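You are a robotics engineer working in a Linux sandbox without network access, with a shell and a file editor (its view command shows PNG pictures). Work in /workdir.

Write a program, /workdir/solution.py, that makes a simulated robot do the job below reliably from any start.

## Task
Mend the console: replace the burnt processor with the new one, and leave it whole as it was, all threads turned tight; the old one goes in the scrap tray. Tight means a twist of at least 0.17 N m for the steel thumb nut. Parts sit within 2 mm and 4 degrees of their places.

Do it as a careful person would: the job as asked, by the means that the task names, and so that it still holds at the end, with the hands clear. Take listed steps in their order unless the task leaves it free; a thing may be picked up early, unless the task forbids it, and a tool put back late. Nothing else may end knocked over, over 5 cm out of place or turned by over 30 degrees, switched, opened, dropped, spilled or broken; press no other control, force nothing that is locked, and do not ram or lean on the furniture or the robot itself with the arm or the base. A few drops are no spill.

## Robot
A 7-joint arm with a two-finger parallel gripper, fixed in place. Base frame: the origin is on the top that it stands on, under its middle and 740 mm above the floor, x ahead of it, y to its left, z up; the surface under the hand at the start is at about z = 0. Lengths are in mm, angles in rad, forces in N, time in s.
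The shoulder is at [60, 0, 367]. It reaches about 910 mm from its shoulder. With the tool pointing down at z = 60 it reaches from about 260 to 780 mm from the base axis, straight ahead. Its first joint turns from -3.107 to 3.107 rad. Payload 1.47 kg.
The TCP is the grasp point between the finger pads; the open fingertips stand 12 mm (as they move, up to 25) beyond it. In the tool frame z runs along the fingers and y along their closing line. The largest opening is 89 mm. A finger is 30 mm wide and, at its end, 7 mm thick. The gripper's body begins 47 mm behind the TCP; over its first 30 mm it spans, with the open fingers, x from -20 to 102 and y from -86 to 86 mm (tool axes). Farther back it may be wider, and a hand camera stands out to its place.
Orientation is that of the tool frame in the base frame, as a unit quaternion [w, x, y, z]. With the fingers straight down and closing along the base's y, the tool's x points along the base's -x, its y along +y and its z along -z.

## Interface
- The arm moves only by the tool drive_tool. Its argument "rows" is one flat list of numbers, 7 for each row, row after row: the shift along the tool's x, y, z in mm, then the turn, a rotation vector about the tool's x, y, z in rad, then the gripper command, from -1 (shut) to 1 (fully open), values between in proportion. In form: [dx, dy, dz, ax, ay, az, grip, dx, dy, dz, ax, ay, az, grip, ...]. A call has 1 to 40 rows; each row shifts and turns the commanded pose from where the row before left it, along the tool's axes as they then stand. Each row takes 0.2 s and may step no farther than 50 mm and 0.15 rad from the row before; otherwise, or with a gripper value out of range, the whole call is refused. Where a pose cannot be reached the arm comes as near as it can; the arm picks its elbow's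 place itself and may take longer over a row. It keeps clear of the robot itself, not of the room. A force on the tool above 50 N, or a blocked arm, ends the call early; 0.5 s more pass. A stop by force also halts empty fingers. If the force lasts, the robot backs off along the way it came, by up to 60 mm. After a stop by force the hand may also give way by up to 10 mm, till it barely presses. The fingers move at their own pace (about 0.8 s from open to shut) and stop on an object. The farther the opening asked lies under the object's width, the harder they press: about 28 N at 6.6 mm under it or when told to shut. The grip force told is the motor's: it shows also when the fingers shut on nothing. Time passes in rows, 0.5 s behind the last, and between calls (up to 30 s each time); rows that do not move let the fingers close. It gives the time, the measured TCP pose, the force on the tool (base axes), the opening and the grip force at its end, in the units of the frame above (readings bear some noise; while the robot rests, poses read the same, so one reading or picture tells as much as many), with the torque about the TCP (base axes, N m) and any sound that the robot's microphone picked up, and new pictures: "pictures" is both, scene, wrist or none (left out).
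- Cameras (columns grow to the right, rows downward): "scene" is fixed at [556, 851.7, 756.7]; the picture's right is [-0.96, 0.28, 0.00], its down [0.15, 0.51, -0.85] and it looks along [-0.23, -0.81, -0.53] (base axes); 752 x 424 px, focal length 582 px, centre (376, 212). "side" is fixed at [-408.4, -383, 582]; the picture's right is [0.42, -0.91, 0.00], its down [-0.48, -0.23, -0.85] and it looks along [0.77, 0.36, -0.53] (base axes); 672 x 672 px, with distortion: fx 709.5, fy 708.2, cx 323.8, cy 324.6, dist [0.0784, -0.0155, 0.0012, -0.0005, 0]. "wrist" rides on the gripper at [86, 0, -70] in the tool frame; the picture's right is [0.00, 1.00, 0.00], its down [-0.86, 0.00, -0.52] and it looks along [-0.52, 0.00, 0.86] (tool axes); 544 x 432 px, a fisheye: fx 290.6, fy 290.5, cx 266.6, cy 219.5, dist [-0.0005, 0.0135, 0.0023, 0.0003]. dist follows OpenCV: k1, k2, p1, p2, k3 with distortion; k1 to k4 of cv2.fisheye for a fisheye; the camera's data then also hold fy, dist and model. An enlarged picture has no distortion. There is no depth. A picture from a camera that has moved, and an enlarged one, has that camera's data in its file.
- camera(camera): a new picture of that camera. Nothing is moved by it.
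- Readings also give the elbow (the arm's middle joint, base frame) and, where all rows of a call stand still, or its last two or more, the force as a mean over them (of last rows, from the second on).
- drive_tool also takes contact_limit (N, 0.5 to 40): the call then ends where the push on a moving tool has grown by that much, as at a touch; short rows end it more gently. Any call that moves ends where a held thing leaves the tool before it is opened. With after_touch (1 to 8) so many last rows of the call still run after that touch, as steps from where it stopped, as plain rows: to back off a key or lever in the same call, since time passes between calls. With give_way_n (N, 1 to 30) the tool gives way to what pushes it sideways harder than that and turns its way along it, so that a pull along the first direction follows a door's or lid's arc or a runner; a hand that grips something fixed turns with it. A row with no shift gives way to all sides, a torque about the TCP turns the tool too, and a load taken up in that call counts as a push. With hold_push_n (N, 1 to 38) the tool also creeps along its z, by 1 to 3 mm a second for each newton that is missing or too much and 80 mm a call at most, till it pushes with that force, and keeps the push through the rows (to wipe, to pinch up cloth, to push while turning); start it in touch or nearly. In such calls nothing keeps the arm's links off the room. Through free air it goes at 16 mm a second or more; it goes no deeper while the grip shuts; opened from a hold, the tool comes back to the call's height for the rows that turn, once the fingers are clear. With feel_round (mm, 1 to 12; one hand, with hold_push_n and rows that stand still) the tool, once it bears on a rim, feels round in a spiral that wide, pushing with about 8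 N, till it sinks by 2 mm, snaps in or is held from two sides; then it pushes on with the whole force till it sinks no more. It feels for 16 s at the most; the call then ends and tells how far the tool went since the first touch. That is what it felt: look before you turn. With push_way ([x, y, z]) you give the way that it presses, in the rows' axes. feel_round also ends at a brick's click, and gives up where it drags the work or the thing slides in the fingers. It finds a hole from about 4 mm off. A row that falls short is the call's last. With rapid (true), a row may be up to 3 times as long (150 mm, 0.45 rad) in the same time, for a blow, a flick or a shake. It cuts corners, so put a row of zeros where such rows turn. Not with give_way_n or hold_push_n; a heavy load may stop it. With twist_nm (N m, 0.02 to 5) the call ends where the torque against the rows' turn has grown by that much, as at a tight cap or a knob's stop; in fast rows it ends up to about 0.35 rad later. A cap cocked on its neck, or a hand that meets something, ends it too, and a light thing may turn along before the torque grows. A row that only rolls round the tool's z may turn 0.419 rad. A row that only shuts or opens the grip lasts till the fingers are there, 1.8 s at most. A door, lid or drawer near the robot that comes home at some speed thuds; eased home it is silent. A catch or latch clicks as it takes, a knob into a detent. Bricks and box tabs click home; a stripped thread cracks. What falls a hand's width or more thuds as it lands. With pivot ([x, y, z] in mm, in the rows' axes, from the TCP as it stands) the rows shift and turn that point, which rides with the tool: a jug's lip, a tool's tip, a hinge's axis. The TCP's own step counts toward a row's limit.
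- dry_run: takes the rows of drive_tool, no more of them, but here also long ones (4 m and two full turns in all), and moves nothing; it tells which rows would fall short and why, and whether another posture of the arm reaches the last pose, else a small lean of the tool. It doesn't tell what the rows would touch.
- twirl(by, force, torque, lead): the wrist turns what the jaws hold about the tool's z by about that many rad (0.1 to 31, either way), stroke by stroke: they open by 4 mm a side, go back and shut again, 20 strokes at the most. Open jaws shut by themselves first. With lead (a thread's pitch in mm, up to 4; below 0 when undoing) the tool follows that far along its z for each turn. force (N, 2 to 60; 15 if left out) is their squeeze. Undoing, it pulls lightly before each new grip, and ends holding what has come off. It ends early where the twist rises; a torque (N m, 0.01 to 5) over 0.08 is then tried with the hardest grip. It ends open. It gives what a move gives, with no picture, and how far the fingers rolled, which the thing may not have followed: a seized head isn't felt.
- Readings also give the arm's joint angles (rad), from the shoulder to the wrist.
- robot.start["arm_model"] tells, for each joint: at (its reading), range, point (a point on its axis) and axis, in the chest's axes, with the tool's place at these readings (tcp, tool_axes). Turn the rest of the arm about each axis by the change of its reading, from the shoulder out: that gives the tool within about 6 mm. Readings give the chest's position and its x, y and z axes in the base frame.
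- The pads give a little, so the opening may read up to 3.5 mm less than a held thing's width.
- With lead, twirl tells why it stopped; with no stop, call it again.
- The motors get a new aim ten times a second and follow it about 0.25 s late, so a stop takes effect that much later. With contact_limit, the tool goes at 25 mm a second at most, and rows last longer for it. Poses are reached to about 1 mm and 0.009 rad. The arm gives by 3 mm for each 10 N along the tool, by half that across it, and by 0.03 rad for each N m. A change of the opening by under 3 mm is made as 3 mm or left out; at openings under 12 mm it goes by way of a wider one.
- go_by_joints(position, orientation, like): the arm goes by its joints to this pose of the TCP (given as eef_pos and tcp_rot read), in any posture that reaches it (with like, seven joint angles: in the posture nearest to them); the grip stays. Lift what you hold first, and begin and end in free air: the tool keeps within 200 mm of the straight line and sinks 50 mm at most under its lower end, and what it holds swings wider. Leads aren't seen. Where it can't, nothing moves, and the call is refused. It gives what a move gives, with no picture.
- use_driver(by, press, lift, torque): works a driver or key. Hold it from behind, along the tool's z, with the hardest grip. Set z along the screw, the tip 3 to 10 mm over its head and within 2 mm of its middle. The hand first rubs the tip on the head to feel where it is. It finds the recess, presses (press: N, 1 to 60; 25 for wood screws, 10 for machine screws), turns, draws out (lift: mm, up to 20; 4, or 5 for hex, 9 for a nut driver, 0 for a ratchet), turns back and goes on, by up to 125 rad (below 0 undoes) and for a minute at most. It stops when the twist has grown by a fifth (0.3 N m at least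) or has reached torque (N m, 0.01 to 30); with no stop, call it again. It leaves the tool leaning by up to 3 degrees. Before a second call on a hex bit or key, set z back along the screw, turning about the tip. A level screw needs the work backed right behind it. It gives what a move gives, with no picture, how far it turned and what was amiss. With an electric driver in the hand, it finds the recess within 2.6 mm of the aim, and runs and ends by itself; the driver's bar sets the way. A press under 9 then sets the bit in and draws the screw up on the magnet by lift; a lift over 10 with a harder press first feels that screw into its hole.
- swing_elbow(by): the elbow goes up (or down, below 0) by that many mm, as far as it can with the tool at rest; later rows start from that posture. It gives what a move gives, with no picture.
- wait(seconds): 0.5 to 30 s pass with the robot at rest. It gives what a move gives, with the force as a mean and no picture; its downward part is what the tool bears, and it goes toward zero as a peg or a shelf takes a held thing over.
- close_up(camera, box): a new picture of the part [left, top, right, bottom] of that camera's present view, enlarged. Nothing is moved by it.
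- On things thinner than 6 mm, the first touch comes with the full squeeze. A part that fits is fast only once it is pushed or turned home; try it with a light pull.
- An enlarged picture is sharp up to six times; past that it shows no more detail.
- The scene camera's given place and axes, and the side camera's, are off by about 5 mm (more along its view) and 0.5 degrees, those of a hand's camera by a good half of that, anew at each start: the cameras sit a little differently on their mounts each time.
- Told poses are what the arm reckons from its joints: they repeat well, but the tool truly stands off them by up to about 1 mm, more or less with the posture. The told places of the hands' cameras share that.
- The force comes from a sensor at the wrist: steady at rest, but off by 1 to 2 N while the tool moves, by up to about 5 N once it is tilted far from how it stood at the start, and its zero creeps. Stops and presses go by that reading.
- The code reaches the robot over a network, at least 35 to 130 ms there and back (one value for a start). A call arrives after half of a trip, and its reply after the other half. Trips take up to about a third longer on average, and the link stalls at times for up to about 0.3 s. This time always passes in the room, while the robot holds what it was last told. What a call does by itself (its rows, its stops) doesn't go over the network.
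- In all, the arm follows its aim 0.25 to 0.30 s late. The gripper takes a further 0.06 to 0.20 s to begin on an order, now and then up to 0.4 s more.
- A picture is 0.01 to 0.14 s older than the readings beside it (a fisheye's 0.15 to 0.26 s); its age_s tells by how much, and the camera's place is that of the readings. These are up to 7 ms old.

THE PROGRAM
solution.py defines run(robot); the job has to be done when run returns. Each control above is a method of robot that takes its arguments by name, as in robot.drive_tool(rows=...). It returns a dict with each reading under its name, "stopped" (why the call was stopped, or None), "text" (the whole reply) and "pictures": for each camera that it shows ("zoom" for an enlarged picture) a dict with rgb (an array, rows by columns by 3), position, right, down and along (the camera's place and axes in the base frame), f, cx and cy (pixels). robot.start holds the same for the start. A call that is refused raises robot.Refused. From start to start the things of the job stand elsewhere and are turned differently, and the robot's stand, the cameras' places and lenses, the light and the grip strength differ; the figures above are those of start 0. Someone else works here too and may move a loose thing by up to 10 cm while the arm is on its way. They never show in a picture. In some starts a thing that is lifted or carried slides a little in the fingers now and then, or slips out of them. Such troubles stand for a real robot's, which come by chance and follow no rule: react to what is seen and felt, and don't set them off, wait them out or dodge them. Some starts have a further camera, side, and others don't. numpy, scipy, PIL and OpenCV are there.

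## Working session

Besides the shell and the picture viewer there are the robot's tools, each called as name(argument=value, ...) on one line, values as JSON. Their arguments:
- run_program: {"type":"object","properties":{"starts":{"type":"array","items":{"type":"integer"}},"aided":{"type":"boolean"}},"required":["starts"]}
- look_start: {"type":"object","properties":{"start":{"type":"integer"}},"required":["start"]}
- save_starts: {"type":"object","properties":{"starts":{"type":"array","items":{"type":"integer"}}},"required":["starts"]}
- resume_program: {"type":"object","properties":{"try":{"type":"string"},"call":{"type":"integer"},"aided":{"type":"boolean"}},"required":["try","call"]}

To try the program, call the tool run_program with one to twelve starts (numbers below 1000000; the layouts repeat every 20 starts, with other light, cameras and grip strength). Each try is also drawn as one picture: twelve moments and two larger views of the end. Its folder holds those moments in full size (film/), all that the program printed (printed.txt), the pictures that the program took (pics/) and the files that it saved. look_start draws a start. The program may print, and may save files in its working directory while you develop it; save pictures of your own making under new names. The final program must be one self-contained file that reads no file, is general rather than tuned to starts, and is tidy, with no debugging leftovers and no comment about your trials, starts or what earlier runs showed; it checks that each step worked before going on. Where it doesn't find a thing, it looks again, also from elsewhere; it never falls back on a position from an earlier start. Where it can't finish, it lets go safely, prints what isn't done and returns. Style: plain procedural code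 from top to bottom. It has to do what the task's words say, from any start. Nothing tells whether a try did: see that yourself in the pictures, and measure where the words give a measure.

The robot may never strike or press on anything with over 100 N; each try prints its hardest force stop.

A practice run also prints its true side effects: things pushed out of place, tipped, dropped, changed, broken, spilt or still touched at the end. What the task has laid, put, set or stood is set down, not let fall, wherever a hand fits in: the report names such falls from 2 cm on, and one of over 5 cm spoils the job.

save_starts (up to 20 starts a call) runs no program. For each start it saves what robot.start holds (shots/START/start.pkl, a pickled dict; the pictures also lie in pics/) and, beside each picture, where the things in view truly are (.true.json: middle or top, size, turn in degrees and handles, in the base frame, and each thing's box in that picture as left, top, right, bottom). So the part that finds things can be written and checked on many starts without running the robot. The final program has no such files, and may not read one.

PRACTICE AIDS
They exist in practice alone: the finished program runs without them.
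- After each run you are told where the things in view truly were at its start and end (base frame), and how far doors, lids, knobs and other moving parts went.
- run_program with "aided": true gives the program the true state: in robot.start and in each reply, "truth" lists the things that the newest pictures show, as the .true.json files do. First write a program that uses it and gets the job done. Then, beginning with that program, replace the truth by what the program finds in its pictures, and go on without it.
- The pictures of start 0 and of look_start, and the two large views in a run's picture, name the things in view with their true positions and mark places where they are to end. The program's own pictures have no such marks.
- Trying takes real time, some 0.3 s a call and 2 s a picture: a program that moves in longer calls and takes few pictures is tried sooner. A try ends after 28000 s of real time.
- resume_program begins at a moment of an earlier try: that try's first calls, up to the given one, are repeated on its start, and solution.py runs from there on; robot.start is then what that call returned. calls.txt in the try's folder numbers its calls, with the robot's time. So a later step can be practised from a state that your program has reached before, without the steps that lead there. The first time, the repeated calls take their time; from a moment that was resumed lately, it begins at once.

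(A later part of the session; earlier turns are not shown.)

run_program(starts=[120,122,123,124,125,126,128,130,133,138,63,77], aided=true)

```text
start 120: the program ran to its end; ended at 1225 s after 812 calls; force stops 0; side effects: none; picture: runs/044_start120/film.png
truly, at the start (base frame, mm): new processor middle [380.0, 86.0, 15.0], turned -135.0 degrees; heat sink middle [321.0, -137.0, 47.0], turned -135.0 degrees; cooling fan middle [321.0, -137.0, 62.0], turned -135.0 degrees; steel thumb nut middle [361.0, -98.0, 76.0], turned -135.0 degrees; steel thumb nut middle [281.0, -177.0, 76.0], turned -135.0 degrees; scrap tray top [137.0, -309.0, 4.0], turned 47.0 degrees; red patch lead middle [549.0, 183.0, 3.0]; red plug middle [614.0, 94.0, 6.0], turned 45.0 degrees; red plug middle [639.0, 118.0, 6.0], turned 45.0 degrees; blue patch lead middle [598.0, 233.0, 3.0]; blue plug middle [664.0, 143.0, 6.0], turned 45.0 degrees; blue plug middle [688.0, 167.0, 6.0], turned 45.0 degrees; open console middle [331.0, -147.0, 42.0], turned -135.0 degrees; yellow plug middle [632.0, 365.0, 6.0], turned -45.0 degrees; yellow plug middle [608.0, 389.0, 6.0], turned -45.0 degrees
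truly, at the end (base frame, mm): new processor middle [319.0, -136.0, 25.0], turned -135.0 degrees; heat sink middle [319.0, -137.0, 48.0], turned -135.0 degrees; cooling fan middle [320.0, -136.0, 62.0], turned -136.0 degrees; steel thumb nut middle [359.0, -97.0, 81.0], turned 89.0 degrees; steel thumb nut middle [279.0, -175.0, 81.0], turned -119.0 degrees; burnt processor middle [132.0, -317.0, 9.0], turned 140.0 degrees; scrap tray top [131.0, -320.0, 4.0], turned 50.0 degrees; memory card middle [97.0, -424.0, 37.0], turned -135.0 degrees; scrap tray middle [131.0, -320.0, 11.0], turned -130.0 degrees; sound card middle [65.0, -456.0, 37.0], turned -135.0 degrees; processor card middle [33.0, -487.0, 37.0], turned -135.0 degrees; video card middle [-52.0, -388.0, 37.0], turned -135.0 degrees; open console middle [329.0, -146.0, 42.0], turned -135.0 degrees; leaflet middle [489.0, -317.0, 133.0], turned -133.0 degrees; guide comb middle [-175.0, -532.0, 18.0], turned -135.0 degrees
The second nut is no longer in the fingers and has to be found again.
The heat sink is no longer in the fingers and has to be found again.
The burnt processor is no longer in the fingers and has to be found again.
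The new processor is no longer in the fingers and has to be found again.
The console is mended, and the burnt processor is in the scrap tray.
t 1224.6 calls 812

start 122: the program ran to its end; ended at 815 s after 540 calls; force stops 0; side effects: none; picture: runs/044_start122/film.png
truly, at the start (base frame, mm): new processor middle [208.0, 630.0, 15.0], turned -90.0 degrees; heat sink middle [324.0, 430.0, 47.0], turned -90.0 degrees; cooling fan middle [324.0, 430.0, 62.0], turned -90.0 degrees; steel thumb nut middle [324.0, 486.0, 76.0], turned -90.0 degrees; steel thumb nut middle [324.0, 374.0, 76.0], turned -90.0 degrees; scrap tray top [452.0, 194.0, 4.0], turned 92.0 degrees; open console middle [338.0, 430.0, 42.0], turned -90.0 degrees; leaflet middle [553.0, 476.0, 133.0], turned -95.0 degrees; scrap tray middle [452.0, 194.0, 11.0], turned -88.0 degrees; memory card middle [368.0, 69.0, 37.0], turned -90.0 degrees; sound card middle [368.0, 24.0, 37.0], turned -90.0 degrees
truly, at the end (base frame, mm): 
The first nut is no longer in the fingers and has to be found again.
The second nut is no longer in the fingers and has to be found again.
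The fan is no longer in the fingers and has to be found again.
The burnt processor is no longer in the fingers and has to be found again.
The burnt processor is no longer in the fingers and has to be found again.
The burnt processor is no longer in the fingers and has to be found again.
The new processor is no longer in the fingers and has to be found again.
Stopped: the new processor was not found. Not done: put on the new processor, put on the heat sink, put on the fan, put on the first nut, run down the first nut, back off the first nut, put on the second nut, run down the second nut, tighten the second nut, tighten the first nut, tighten the second nut, scrap the burnt processor.
t 814.9 calls 540

start 123: the program ran to its end; ended at 1408 s after 951 calls; force stops 0; side effects: none; picture: runs/044_start123/film.png
truly, at the start (base frame, mm): new processor middle [416.0, 122.0, 15.0], turned -135.0 degrees; heat sink middle [356.0, -102.0, 47.0], turned -135.0 degrees; cooling fan middle [356.0, -102.0, 62.0], turned -135.0 degrees; steel thumb nut middle [396.0, -62.0, 76.0], turned -135.0 degrees; steel thumb nut middle [317.0, -141.0, 76.0], turned -135.0 degrees; scrap tray top [226.0, -249.0, 4.0], turned 17.0 degrees; leaflet middle [522.0, -288.0, 133.0], turned -134.0 degrees; open console middle [366.0, -112.0, 42.0], turned -135.0 degrees; scrap tray middle [226.0, -249.0, 11.0], turned -163.0 degrees; memory card middle [132.0, -388.0, 37.0], turned -135.0 degrees; sound card middle [100.0, -420.0, 37.0], turned -135.0 degrees
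truly, at the end (base frame, mm): new processor middle [356.0, -102.0, 25.0], turned -135.0 degrees; heat sink middle [356.0, -102.0, 48.0], turned -135.0 degrees; cooling fan middle [356.0, -102.0, 63.0], turned -135.0 degrees; steel thumb nut middle [395.0, -62.0, 81.0], turned -60.0 degrees; steel thumb nut middle [316.0, -141.0, 81.0], turned 41.0 degrees; burnt processor middle [226.0, -250.0, 9.0], turned 108.0 degrees; scrap tray top [226.0, -249.0, 4.0], turned 17.0 degrees; scrap tray middle [226.0, -249.0, 11.0], turned -163.0 degrees; memory card middle [132.0, -388.0, 37.0], turned -135.0 degrees; sound card middle [100.0, -420.0, 37.0], turned -135.0 degrees; open console middle [365.0, -111.0, 42.0], turned -135.0 degrees; processor card middle [68.0, -452.0, 37.0], turned -135.0 degrees; leaflet middle [522.0, -288.0, 133.0], turned -134.0 degrees; video card middle [-17.0, -353.0, 37.0], turned -135.0 degrees
The first nut is no longer in the fingers and has to be found again.
The second nut is no longer in the fingers and has to be found again.
The heat sink is no longer in the fingers and has to be found again.
The heat sink is no longer in the fingers and has to be found again.
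The fan is no longer in the fingers and has to be found again.
The first nut is no longer in the fingers and has to be found again.
The first nut is no longer in the fingers and has to be found again.
The second nut is no longer in the fingers and has to be found again.
The second nut is no longer in the fingers and has to be found again.
The console is mended, and the burnt processor is in the scrap tray.
t 1408.0 calls 951

start 124: the program ran to its end; ended at 835 s after 579 calls; force stops 0; side effects: none; picture: runs/044_start124/film.png
truly, at the start (base frame, mm): new processor middle [663.0, 369.0, 15.0], turned -135.0 degrees; heat sink middle [604.0, 146.0, 47.0], turned -135.0 degrees; cooling fan middle [604.0, 146.0, 62.0], turned -135.0 degrees; steel thumb nut middle [644.0, 185.0, 76.0], turned -135.0 degrees; steel thumb nut middle [564.0, 106.0, 76.0], turned -135.0 degrees; scrap tray top [460.0, 38.0, 4.0], turned 42.0 degrees; sound card middle [348.0, -173.0, 37.0], turned -135.0 degrees; memory card middle [380.0, -141.0, 37.0], turned -135.0 degrees; processor card middle [316.0, -205.0, 37.0], turned -135.0 degrees; leaflet middle [330.0, -486.0, 133.0], turned -135.0 degrees; leaflet middle [704.0, -106.0, 133.0], turned -134.0 degrees; video card middle [231.0, -106.0, 37.0], turned -135.0 degrees; scrap tray middle [460.0, 38.0, 11.0], turned -138.0 degrees; guide comb middle [108.0, -250.0, 18.0], turned -135.0 degrees
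truly, at the end (base frame, mm): new processor middle [604.0, 146.0, 25.0], turned -135.0 degrees; heat sink middle [604.0, 146.0, 48.0], turned -135.0 degrees; cooling fan middle [604.0, 146.0, 62.0], turned -135.0 degrees; steel thumb nut middle [643.0, 185.0, 81.0], turned 90.0 degrees; steel thumb nut middle [564.0, 106.0, 81.0], turned 84.0 degrees; burnt processor middle [459.0, 38.0, 9.0], turned -139.0 degrees; scrap tray top [460.0, 38.0, 4.0], turned 42.0 degrees; scrap tray middle [460.0, 38.0, 11.0], turned -138.0 degrees; memory card middle [380.0, -141.0, 37.0], turned -135.0 degrees; open console middle [613.0, 136.0, 42.0], turned -135.0 degrees; sound card middle [348.0, -173.0, 37.0], turned -135.0 degrees; leaflet middle [704.0, -106.0, 133.0], turned -134.0 degrees; video card middle [231.0, -106.0, 37.0], turned -135.0 degrees; processor card middle [316.0, -205.0, 37.0], turned -135.0 degrees
The second nut is no longer in the fingers and has to be found again.
The burnt processor is no longer in the fingers and has to be found again.
The console is mended, and the burnt processor is in the scrap tray.
t 835.3 calls 579

start 125: the program ran to its end; ended at 1150 s after 817 calls; force stops 0; side effects: none; picture: runs/044_start125/film.png
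truly, at the start (base frame, mm): new processor middle [380.0, 86.0, 15.0], turned -135.0 degrees; heat sink middle [321.0, -137.0, 47.0], turned -135.0 degrees; cooling fan middle [321.0, -137.0, 62.0], turned -135.0 degrees; steel thumb nut middle [361.0, -98.0, 76.0], turned -135.0 degrees; steel thumb nut middle [281.0, -177.0, 76.0], turned -135.0 degrees; scrap tray top [137.0, -253.0, 4.0], turned 41.0 degrees; memory card middle [97.0, -424.0, 37.0], turned -135.0 degrees; sound card middle [65.0, -456.0, 37.0], turned -135.0 degrees; processor card middle [33.0, -487.0, 37.0], turned -135.0 degrees; scrap tray middle [137.0, -253.0, 11.0], turned -139.0 degrees; video card middle [-52.0, -388.0, 37.0], turned -135.0 degrees; leaflet middle [508.0, -277.0, 133.0], turned -129.0 degrees; leaflet middle [47.0, -768.0, 133.0], turned -135.0 degrees; open console middle [331.0, -147.0, 42.0], turned -135.0 degrees
truly, at the end (base frame, mm): 
The first nut is no longer in the fingers and has to be found again.
The first nut is no longer in the fingers and has to be found again.
The second nut is no longer in the fingers and has to be found again.
The fan is no longer in the fingers and has to be found again.
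The fan is no longer in the fingers and has to be found again.
The first nut is no longer in the fingers and has to be found again.
The first nut is no longer in the fingers and has to be found again.
The first nut is no longer in the fingers and has to be found again.
Stopped: the fingers could not get round the first nut. Not done: put on the first nut, run down the first nut, back off the first nut, put on the second nut, run down the second nut, tighten the second nut, tighten the first nut, tighten the second nut, scrap the burnt processor.
t 1150.4 calls 817

start 126: the program ran to its end; ended at 1402 s after 989 calls; force stops 0; side effects: cpu nut1 on the floor; picture: runs/044_start126/film.png
truly, at the start (base frame, mm): new processor middle [734.0, 440.0, 15.0], turned -135.0 degrees; heat sink middle [675.0, 216.0, 47.0], turned -135.0 degrees; cooling fan middle [675.0, 216.0, 62.0], turned -135.0 degrees; steel thumb nut middle [714.0, 256.0, 76.0], turned -135.0 degrees; steel thumb nut middle [635.0, 177.0, 76.0], turned -135.0 degrees; scrap tray top [453.0, 108.0, 4.0], turned 49.0 degrees; memory card middle [450.0, -70.0, 37.0], turned -135.0 degrees; sound card middle [418.0, -102.0, 37.0], turned -135.0 degrees; scrap tray middle [453.0, 108.0, 11.0], turned -131.0 degrees; processor card middle [387.0, -134.0, 37.0], turned -135.0 degrees; video card middle [302.0, -35.0, 37.0], turned -135.0 degrees; leaflet middle [773.0, 9.0, 133.0], turned -133.0 degrees; open console middle [685.0, 206.0, 42.0], turned -135.0 degrees; guide comb middle [179.0, -179.0, 18.0], turned -135.0 degrees
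truly, at the end (base frame, mm): new processor middle [675.0, 217.0, 25.0], turned -135.0 degrees; heat sink middle [674.0, 216.0, 48.0], turned -135.0 degrees; cooling fan middle [675.0, 216.0, 63.0], turned -135.0 degrees; steel thumb nut middle [507.0, 345.0, 7.0], turned -157.0 degrees; steel thumb nut middle [1671.0, 3214.0, -733.0], turned 108.0 degrees; burnt processor middle [453.0, 107.0, 9.0], turned 140.0 degrees; scrap tray top [453.0, 108.0, 4.0], turned 50.0 degrees; open console middle [684.0, 206.0, 42.0], turned -135.0 degrees; scrap tray middle [453.0, 108.0, 11.0], turned -130.0 degrees
The second nut is no longer in the fingers and has to be found again.
The heat sink is no longer in the fingers and has to be found again.
The burnt processor is no longer in the fingers and has to be found again.
The first nut is no longer in the fingers and has to be found again.
The first nut is no longer in the fingers and has to be found again.
The first nut is no longer in the fingers and has to be found again.
The first nut is no longer in the fingers and has to be found again.
The first nut is no longer in the fingers and has to be found again.
The first nut is no longer in the fingers and has to be found again.
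Stopped: the first nut could not be fitted. Not done: put on the first nut, run down the first nut, back off the first nut, put on the second nut, run down the second nut, tighten the second nut, tighten the first nut, tighten the second nut, scrap the burnt processor.
t 1402.0 calls 989

start 128: the program ran to its end; ended at 1122 s after 756 calls; force stops 0; side effects: none; picture: runs/044_start128/film.png
truly, at the start (base frame, mm): new processor middle [310.0, 86.0, 15.0], turned -135.0 degrees; heat sink middle [250.0, -137.0, 47.0], turned -135.0 degrees; cooling fan middle [250.0, -137.0, 62.0], turned -135.0 degrees; steel thumb nut middle [290.0, -98.0, 76.0], turned -135.0 degrees; steel thumb nut middle [211.0, -177.0, 76.0], turned -135.0 degrees; scrap tray top [99.0, -274.0, 4.0], turned 17.0 degrees; memory card middle [26.0, -424.0, 37.0], turned -135.0 degrees; sound card middle [-6.0, -456.0, 37.0], turned -135.0 degrees; processor card middle [-38.0, -487.0, 37.0], turned -135.0 degrees; scrap tray middle [99.0, -274.0, 11.0], turned -163.0 degrees; leaflet middle [445.0, -283.0, 133.0], turned -136.0 degrees; video card middle [-123.0, -388.0, 37.0], turned -135.0 degrees; leaflet middle [-24.0, -768.0, 133.0], turned -135.0 degrees; open console middle [260.0, -147.0, 42.0], turned -135.0 degrees
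truly, at the end (base frame, mm): new processor middle [363.0, -47.0, 12.0], turned -101.0 degrees; heat sink middle [-42.0, -245.0, 19.0], turned 45.0 degrees; cooling fan middle [261.0, 156.0, 8.0], turned -135.0 degrees; steel thumb nut middle [413.0, -60.0, 7.0], turned -104.0 degrees; steel thumb nut middle [367.0, -23.0, 7.0], turned 91.0 degrees; burnt processor middle [98.0, -274.0, 9.0], turned 107.0 degrees; scrap tray top [99.0, -275.0, 4.0], turned 17.0 degrees; open console middle [257.0, -146.0, 42.0], turned -134.0 degrees; leaflet middle [445.0, -283.0, 133.0], turned -136.0 degrees; red plug middle [544.0, 94.0, 6.0], turned 45.0 degrees; red plug middle [568.0, 118.0, 6.0], turned 45.0 degrees; red patch lead middle [479.0, 183.0, 3.0]; blue plug middle [593.0, 143.0, 6.0], turned 45.0 degrees; scrap tray middle [99.0, -275.0, 11.0], turned -163.0 degrees; blue patch lead middle [528.0, 233.0, 3.0]; blue plug middle [617.0, 167.0, 6.0], turned 45.0 degrees
The first nut is no longer in the fingers and has to be found again.
The first nut is no longer in the fingers and has to be found again.
The burnt processor is no longer in the fingers and has to be found again.
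The new processor is no longer in the fingers and has to be found again.
Stopped: the fingers could not get round the new processor. Not done: put on the new processor, put on the heat sink, put on the fan, put on the first nut, run down the first nut, back off the first nut, put on the second nut, run down the second nut, tighten the second nut, tighten the first nut, tighten the second nut, scrap the burnt processor.
t 1121.9 calls 756

start 130: the program ran to its end; ended at 1618 s after 1017 calls; force stops 0; side effects: none; picture: runs/044_start130/film.png
truly, at the start (base frame, mm): new processor middle [730.0, -208.0, 15.0], turned -180.0 degrees; heat sink middle [530.0, -324.0, 47.0], turned 180.0 degrees; cooling fan middle [530.0, -324.0, 62.0], turned -180.0 degrees; steel thumb nut middle [586.0, -324.0, 76.0], turned -180.0 degrees; steel thumb nut middle [474.0, -324.0, 76.0], turned -180.0 degrees; scrap tray top [313.0, -285.0, 4.0], turned 13.0 degrees
truly, at the end (base frame, mm): new processor middle [529.0, -323.0, 25.0], turned -180.0 degrees; heat sink middle [529.0, -323.0, 48.0], turned -179.0 degrees; cooling fan middle [529.0, -322.0, 63.0], turned -180.0 degrees; steel thumb nut middle [585.0, -322.0, 81.0], turned 50.0 degrees; steel thumb nut middle [473.0, -323.0, 81.0], turned -34.0 degrees; burnt processor middle [312.0, -284.0, 9.0], turned -166.0 degrees; scrap tray top [313.0, -285.0, 4.0], turned 13.0 degrees; scrap tray middle [313.0, -285.0, 11.0], turned -167.0 degrees; memory card middle [169.0, -368.0, 37.0], turned -180.0 degrees; sound card middle [124.0, -368.0, 37.0], turned -180.0 degrees; video card middle [89.0, -238.0, 37.0], turned -180.0 degrees; processor card middle [79.0, -368.0, 37.0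], turned -180.0 degrees; open console middle [529.0, -337.0, 42.0], turned -180.0 degrees; leaflet middle [543.0, -546.0, 133.0], turned 178.0 degrees
The second nut is no longer in the fingers and has to be found again.
The second nut is no longer in the fingers and has to be found again.
The second nut is no longer in the fingers and has to be found again.
The second nut is no longer in the fingers and has to be found again.
The burnt processor is no longer in the fingers and has to be found again.
The burnt processor is no longer in the fingers and has to be found again.
The new processor is no longer in the fingers and has to be found again.
The first nut is no longer in the fingers and has to be found again.
The second nut is no longer in the fingers and has to be found again.
The console is mended, and the burnt processor is in the scrap tray.
t 1617.8 calls 1017

start 133: the program ran to its end; ended at 1462 s after 983 calls; force stops 0; side effects: none; picture: runs/044_start133/film.png
truly, at the start (base frame, mm): new processor middle [380.0, 157.0, 15.0], turned -135.0 degrees; heat sink middle [321.0, -67.0, 47.0], turned -135.0 degrees; cooling fan middle [321.0, -67.0, 62.0], turned -135.0 degrees; steel thumb nut middle [361.0, -27.0, 76.0], turned -135.0 degrees; steel thumb nut middle [281.0, -106.0, 76.0], turned -135.0 degrees; scrap tray top [181.0, -285.0, 4.0], turned 18.0 degrees; open console middle [331.0, -76.0, 42.0], turned -135.0 degrees; red patch lead middle [549.0, 254.0, 3.0]; red plug middle [615.0, 165.0, 6.0], turned 45.0 degrees; leaflet middle [506.0, -234.0, 133.0], turned -137.0 degrees
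truly, at the end (base frame, mm): new processor middle [321.0, -66.0, 25.0], turned -135.0 degrees; heat sink middle [321.0, -66.0, 48.0], turned -135.0 degrees; cooling fan middle [321.0, -66.0, 62.0], turned -135.0 degrees; steel thumb nut middle [359.0, -86.0, 28.0], turned 45.0 degrees; steel thumb nut middle [360.0, -27.0, 81.0], turned 91.0 degrees; burnt processor middle [181.0, -286.0, 9.0], turned 106.0 degrees; scrap tray top [181.0, -286.0, 4.0], turned 18.0 degrees; open console middle [330.0, -76.0, 42.0], turned -135.0 degrees; leaflet middle [506.0, -234.0, 133.0], turned -137.0 degrees; scrap tray middle [181.0, -286.0, 11.0], turned -162.0 degrees; memory card middle [97.0, -353.0, 37.0], turned -135.0 degrees; red plug middle [615.0, 165.0, 6.0], turned 45.0 degrees
The fan is no longer in the fingers and has to be found again.
The heat sink is no longer in the fingers and has to be found again.
The heat sink is no longer in the fingers and has to be found again.
The heat sink is no longer in the fingers and has to be found again.
The first nut is no longer in the fingers and has to be found again.
Stopped: the second nut was not found. Not done: put on the second nut, run down the second nut, tighten the second nut, tighten the first nut, tighten the second nut, scrap the burnt processor.
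t 1462.1 calls 983

start 138: the program ran to its end; ended at 920 s after 558 calls; force stops 0; side effects: none; picture: runs/044_start138/film.png
truly, at the start (base frame, mm): new processor middle [158.0, 280.0, 15.0], turned -90.0 degrees; heat sink middle [274.0, 80.0, 47.0], turned -90.0 degrees; cooling fan middle [274.0, 80.0, 62.0], turned -90.0 degrees; steel thumb nut middle [274.0, 136.0, 76.0], turned -90.0 degrees; steel thumb nut middle [274.0, 24.0, 76.0], turned -90.0 degrees; scrap tray top [318.0, -165.0, 4.0], turned 86.0 degrees; leaflet middle [524.0, 117.0, 133.0], turned -90.0 degrees; open console middle [288.0, 80.0, 42.0], turned -90.0 degrees; scrap tray middle [318.0, -165.0, 11.0], turned -94.0 degrees
truly, at the end (base frame, mm): new processor middle [273.0, 80.0, 25.0], turned -90.0 degrees; heat sink middle [259.0, 257.0, 19.0], turned -101.0 degrees; cooling fan middle [316.0, 290.0, 8.0], turned -87.0 degrees; steel thumb nut middle [239.0, 310.0, 7.0], turned -156.0 degrees; steel thumb nut middle [216.0, -196.0, 7.0], turned 117.0 degrees; burnt processor middle [320.0, -165.0, 9.0], turned 177.0 degrees; scrap tray top [318.0, -165.0, 4.0], turned 86.0 degrees; open console middle [287.0, 80.0, 42.0], turned -90.0 degrees; leaflet middle [524.0, 117.0, 133.0], turned -90.0 degrees; scrap tray middle [318.0, -165.0, 11.0], turned -94.0 degrees; red plug middle [318.0, 451.0, 6.0], turned 90.0 degrees; memory card middle [318.0, -281.0, 37.0], turned -90.0 degrees
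The fan is no longer in the fingers and has to be found again.
The heat sink is no longer in the fingers and has to be found again.
The heat sink is no longer in the fingers and has to be found again.
The heat sink is no longer in the fingers and has to be found again.
The heat sink is no longer in the fingers and has to be found again.
The heat sink is no longer in the fingers and has to be found again.
Stopped: the heat sink was not found. Not done: put on the heat sink, put on the fan, put on the first nut, run down the first nut, back off the first nut, put on the second nut, run down the second nut, tighten the second nut, tighten the first nut, tighten the second nut, scrap the burnt processor.
t 919.5 calls 558

start 63: the program ran to its end; ended at 1028 s after 658 calls; force stops 0; side effects: none; picture: runs/044_start63/film.png
truly, at the start (base frame, mm): new processor middle [416.0, 122.0, 15.0], turned -135.0 degrees; heat sink middle [356.0, -102.0, 47.0], turned -135.0 degrees; cooling fan middle [356.0, -102.0, 62.0], turned -135.0 degrees; steel thumb nut middle [396.0, -62.0, 76.0], turned -135.0 degrees; steel thumb nut middle [317.0, -141.0, 76.0], turned -135.0 degrees; scrap tray top [226.0, -249.0, 4.0], turned 17.0 degrees; open console middle [366.0, -112.0, 42.0], turned -135.0 degrees; leaflet middle [522.0, -288.0, 133.0], turned -134.0 degrees; red plug middle [650.0, 129.0, 6.0], turned 45.0 degrees; red patch lead middle [585.0, 219.0, 3.0]; red plug middle [674.0, 153.0, 6.0], turned 45.0 degrees; scrap tray middle [226.0, -249.0, 11.0], turned -163.0 degrees
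truly, at the end (base frame, mm): new processor middle [356.0, -101.0, 25.0], turned -135.0 degrees; heat sink middle [356.0, -102.0, 48.0], turned -135.0 degrees; cooling fan middle [356.0, -101.0, 63.0], turned -135.0 degrees; steel thumb nut middle [396.0, -62.0, 81.0], turned 80.0 degrees; steel thumb nut middle [367.0, -62.0, 23.0], turned 52.0 degrees; burnt processor middle [226.0, -250.0, 9.0], turned -163.0 degrees; scrap tray top [226.0, -249.0, 4.0], turned 17.0 degrees; open console middle [366.0, -112.0, 42.0], turned -135.0 degrees; leaflet middle [522.0, -288.0, 133.0], turned -134.0 degrees; scrap tray middle [226.0, -249.0, 11.0], turned -163.0 degrees; red plug middle [650.0, 129.0, 6.0], turned 45.0 degrees; red patch lead middle [585.0, 219.0, 3.0]; red plug middle [674.0, 153.0, 6.0], turned 45.0 degrees
The heat sink is no longer in the fingers and has to be found again.
The fan is no longer in the fingers and has to be found again.
The first nut is no longer in the fingers and has to be found again.
The second nut is no longer in the fingers and has to be found again.
Stopped: the fingers could not get round the second nut. Not done: put on the second nut, run down the second nut, tighten the second nut, tighten the first nut, tighten the second nut, scrap the burnt processor.
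t 1028.4 calls 658

start 77: the program ran to its end; ended at 946 s after 644 calls; force stops 0; side effects: none; picture: runs/044_start77/film.png
truly, at the start (base frame, mm): new processor middle [451.0, 157.0, 15.0], turned -135.0 degrees; heat sink middle [392.0, -67.0, 47.0], turned -135.0 degrees; cooling fan middle [392.0, -67.0, 62.0], turned -135.0 degrees; steel thumb nut middle [431.0, -27.0, 76.0], turned -135.0 degrees; steel thumb nut middle [352.0, -106.0, 76.0], turned -135.0 degrees; scrap tray top [197.0, -147.0, 4.0], turned 51.0 degrees; leaflet middle [538.0, -264.0, 133.0], turned -138.0 degrees; open console middle [402.0, -76.0, 42.0], turned -135.0 degrees; scrap tray middle [197.0, -147.0, 11.0], turned -129.0 degrees; memory card middle [167.0, -353.0, 37.0], turned -135.0 degrees; sound card middle [136.0, -385.0, 37.0], turned -135.0 degrees
truly, at the end (base frame, mm): new processor middle [392.0, -66.0, 25.0], turned -135.0 degrees; heat sink middle [391.0, -67.0, 48.0], turned -135.0 degrees; cooling fan middle [392.0, -66.0, 63.0], turned -135.0 degrees; steel thumb nut middle [431.0, -27.0, 81.0], turned 91.0 degrees; steel thumb nut middle [352.0, -106.0, 81.0], turned 87.0 degrees; burnt processor middle [196.0, -136.0, 9.0], turned 138.0 degrees; scrap tray top [197.0, -147.0, 4.0], turned 51.0 degrees; scrap tray middle [197.0, -147.0, 11.0], turned -129.0 degrees; memory card middle [167.0, -353.0, 37.0], turned -135.0 degrees; open console middle [401.0, -76.0, 42.0], turned -135.0 degrees; sound card middle [136.0, -385.0, 37.0], turned -135.0 degrees; video card middle [19.0, -318.0, 37.0], turned -135.0 degrees; processor card middle [104.0, -417.0, 37.0], turned -135.0 degrees; leaflet middle [538.0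, -264.0, 133.0], turned -138.0 degrees
The burnt processor is no longer in the fingers and has to be found again.
The new processor is no longer in the fingers and has to be found again.
The first nut is no longer in the fingers and has to be found again.
The console is mended, and the burnt processor is in the scrap tray.
t 945.9 calls 644
```

```bash
cd /workdir && ls && wc -l src/*.py
```

```text
att.py
ba.py
build.py
cal.pkl
cpu.py
dbg.py
dev.py
dims.json
dims.py
drops.py
e1.py
e10.py
e11.py
e2.py
e3.py
e4.py
e5.py
e9.py
ed.py
final_v10.py
flips.py
inh.py
lib0.py
mont.py
moves.py
old_board.py
pics
plan_test.py
rimlib.py
rimset.pkl
rimset.py
runs
shots
slides.py
solution.py
src
src_v1
src_v10
src_v11
src_v2
src_v3
src_v4
src_v5
src_v6
src_v7
src_v8
src_v9
start0
steps.py
t1.py
t121.py
t1b.py
t2.py
t28.py
t28b.py
t3.py
t4.py
t5.py
t_fp.py
t_g.py
t_kn.py
t_r1.py
t_r2.py
t_r3.py
t_r4.py
t_r5.py
t_r6.py
t_r7.py
t_r8.py
t_r9.py
t_rim.py
t_up.py
tab.py
tcal.py
tfix.py
tip_test.py
v1.py
v2.py
vis0.py
x_break.py
x_drop.py
x_elbow.py
x_end.py
x_ik.py
x_m.py
x_nd.py
x_rim.py
x_short.py
x_slip.py
x_st.py
x_t.py
x_tip.py
x_tq.py
x_tw.py
   35 src/a_head.py
  131 src/b_camera.py
  185 src/c_edges.py
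  151 src/d_shapes.py
  136 src/e_arm.py
  352 src/f_look.py
  425 src/g_handle.py
  192 src/h_job.py
 1607 total
```

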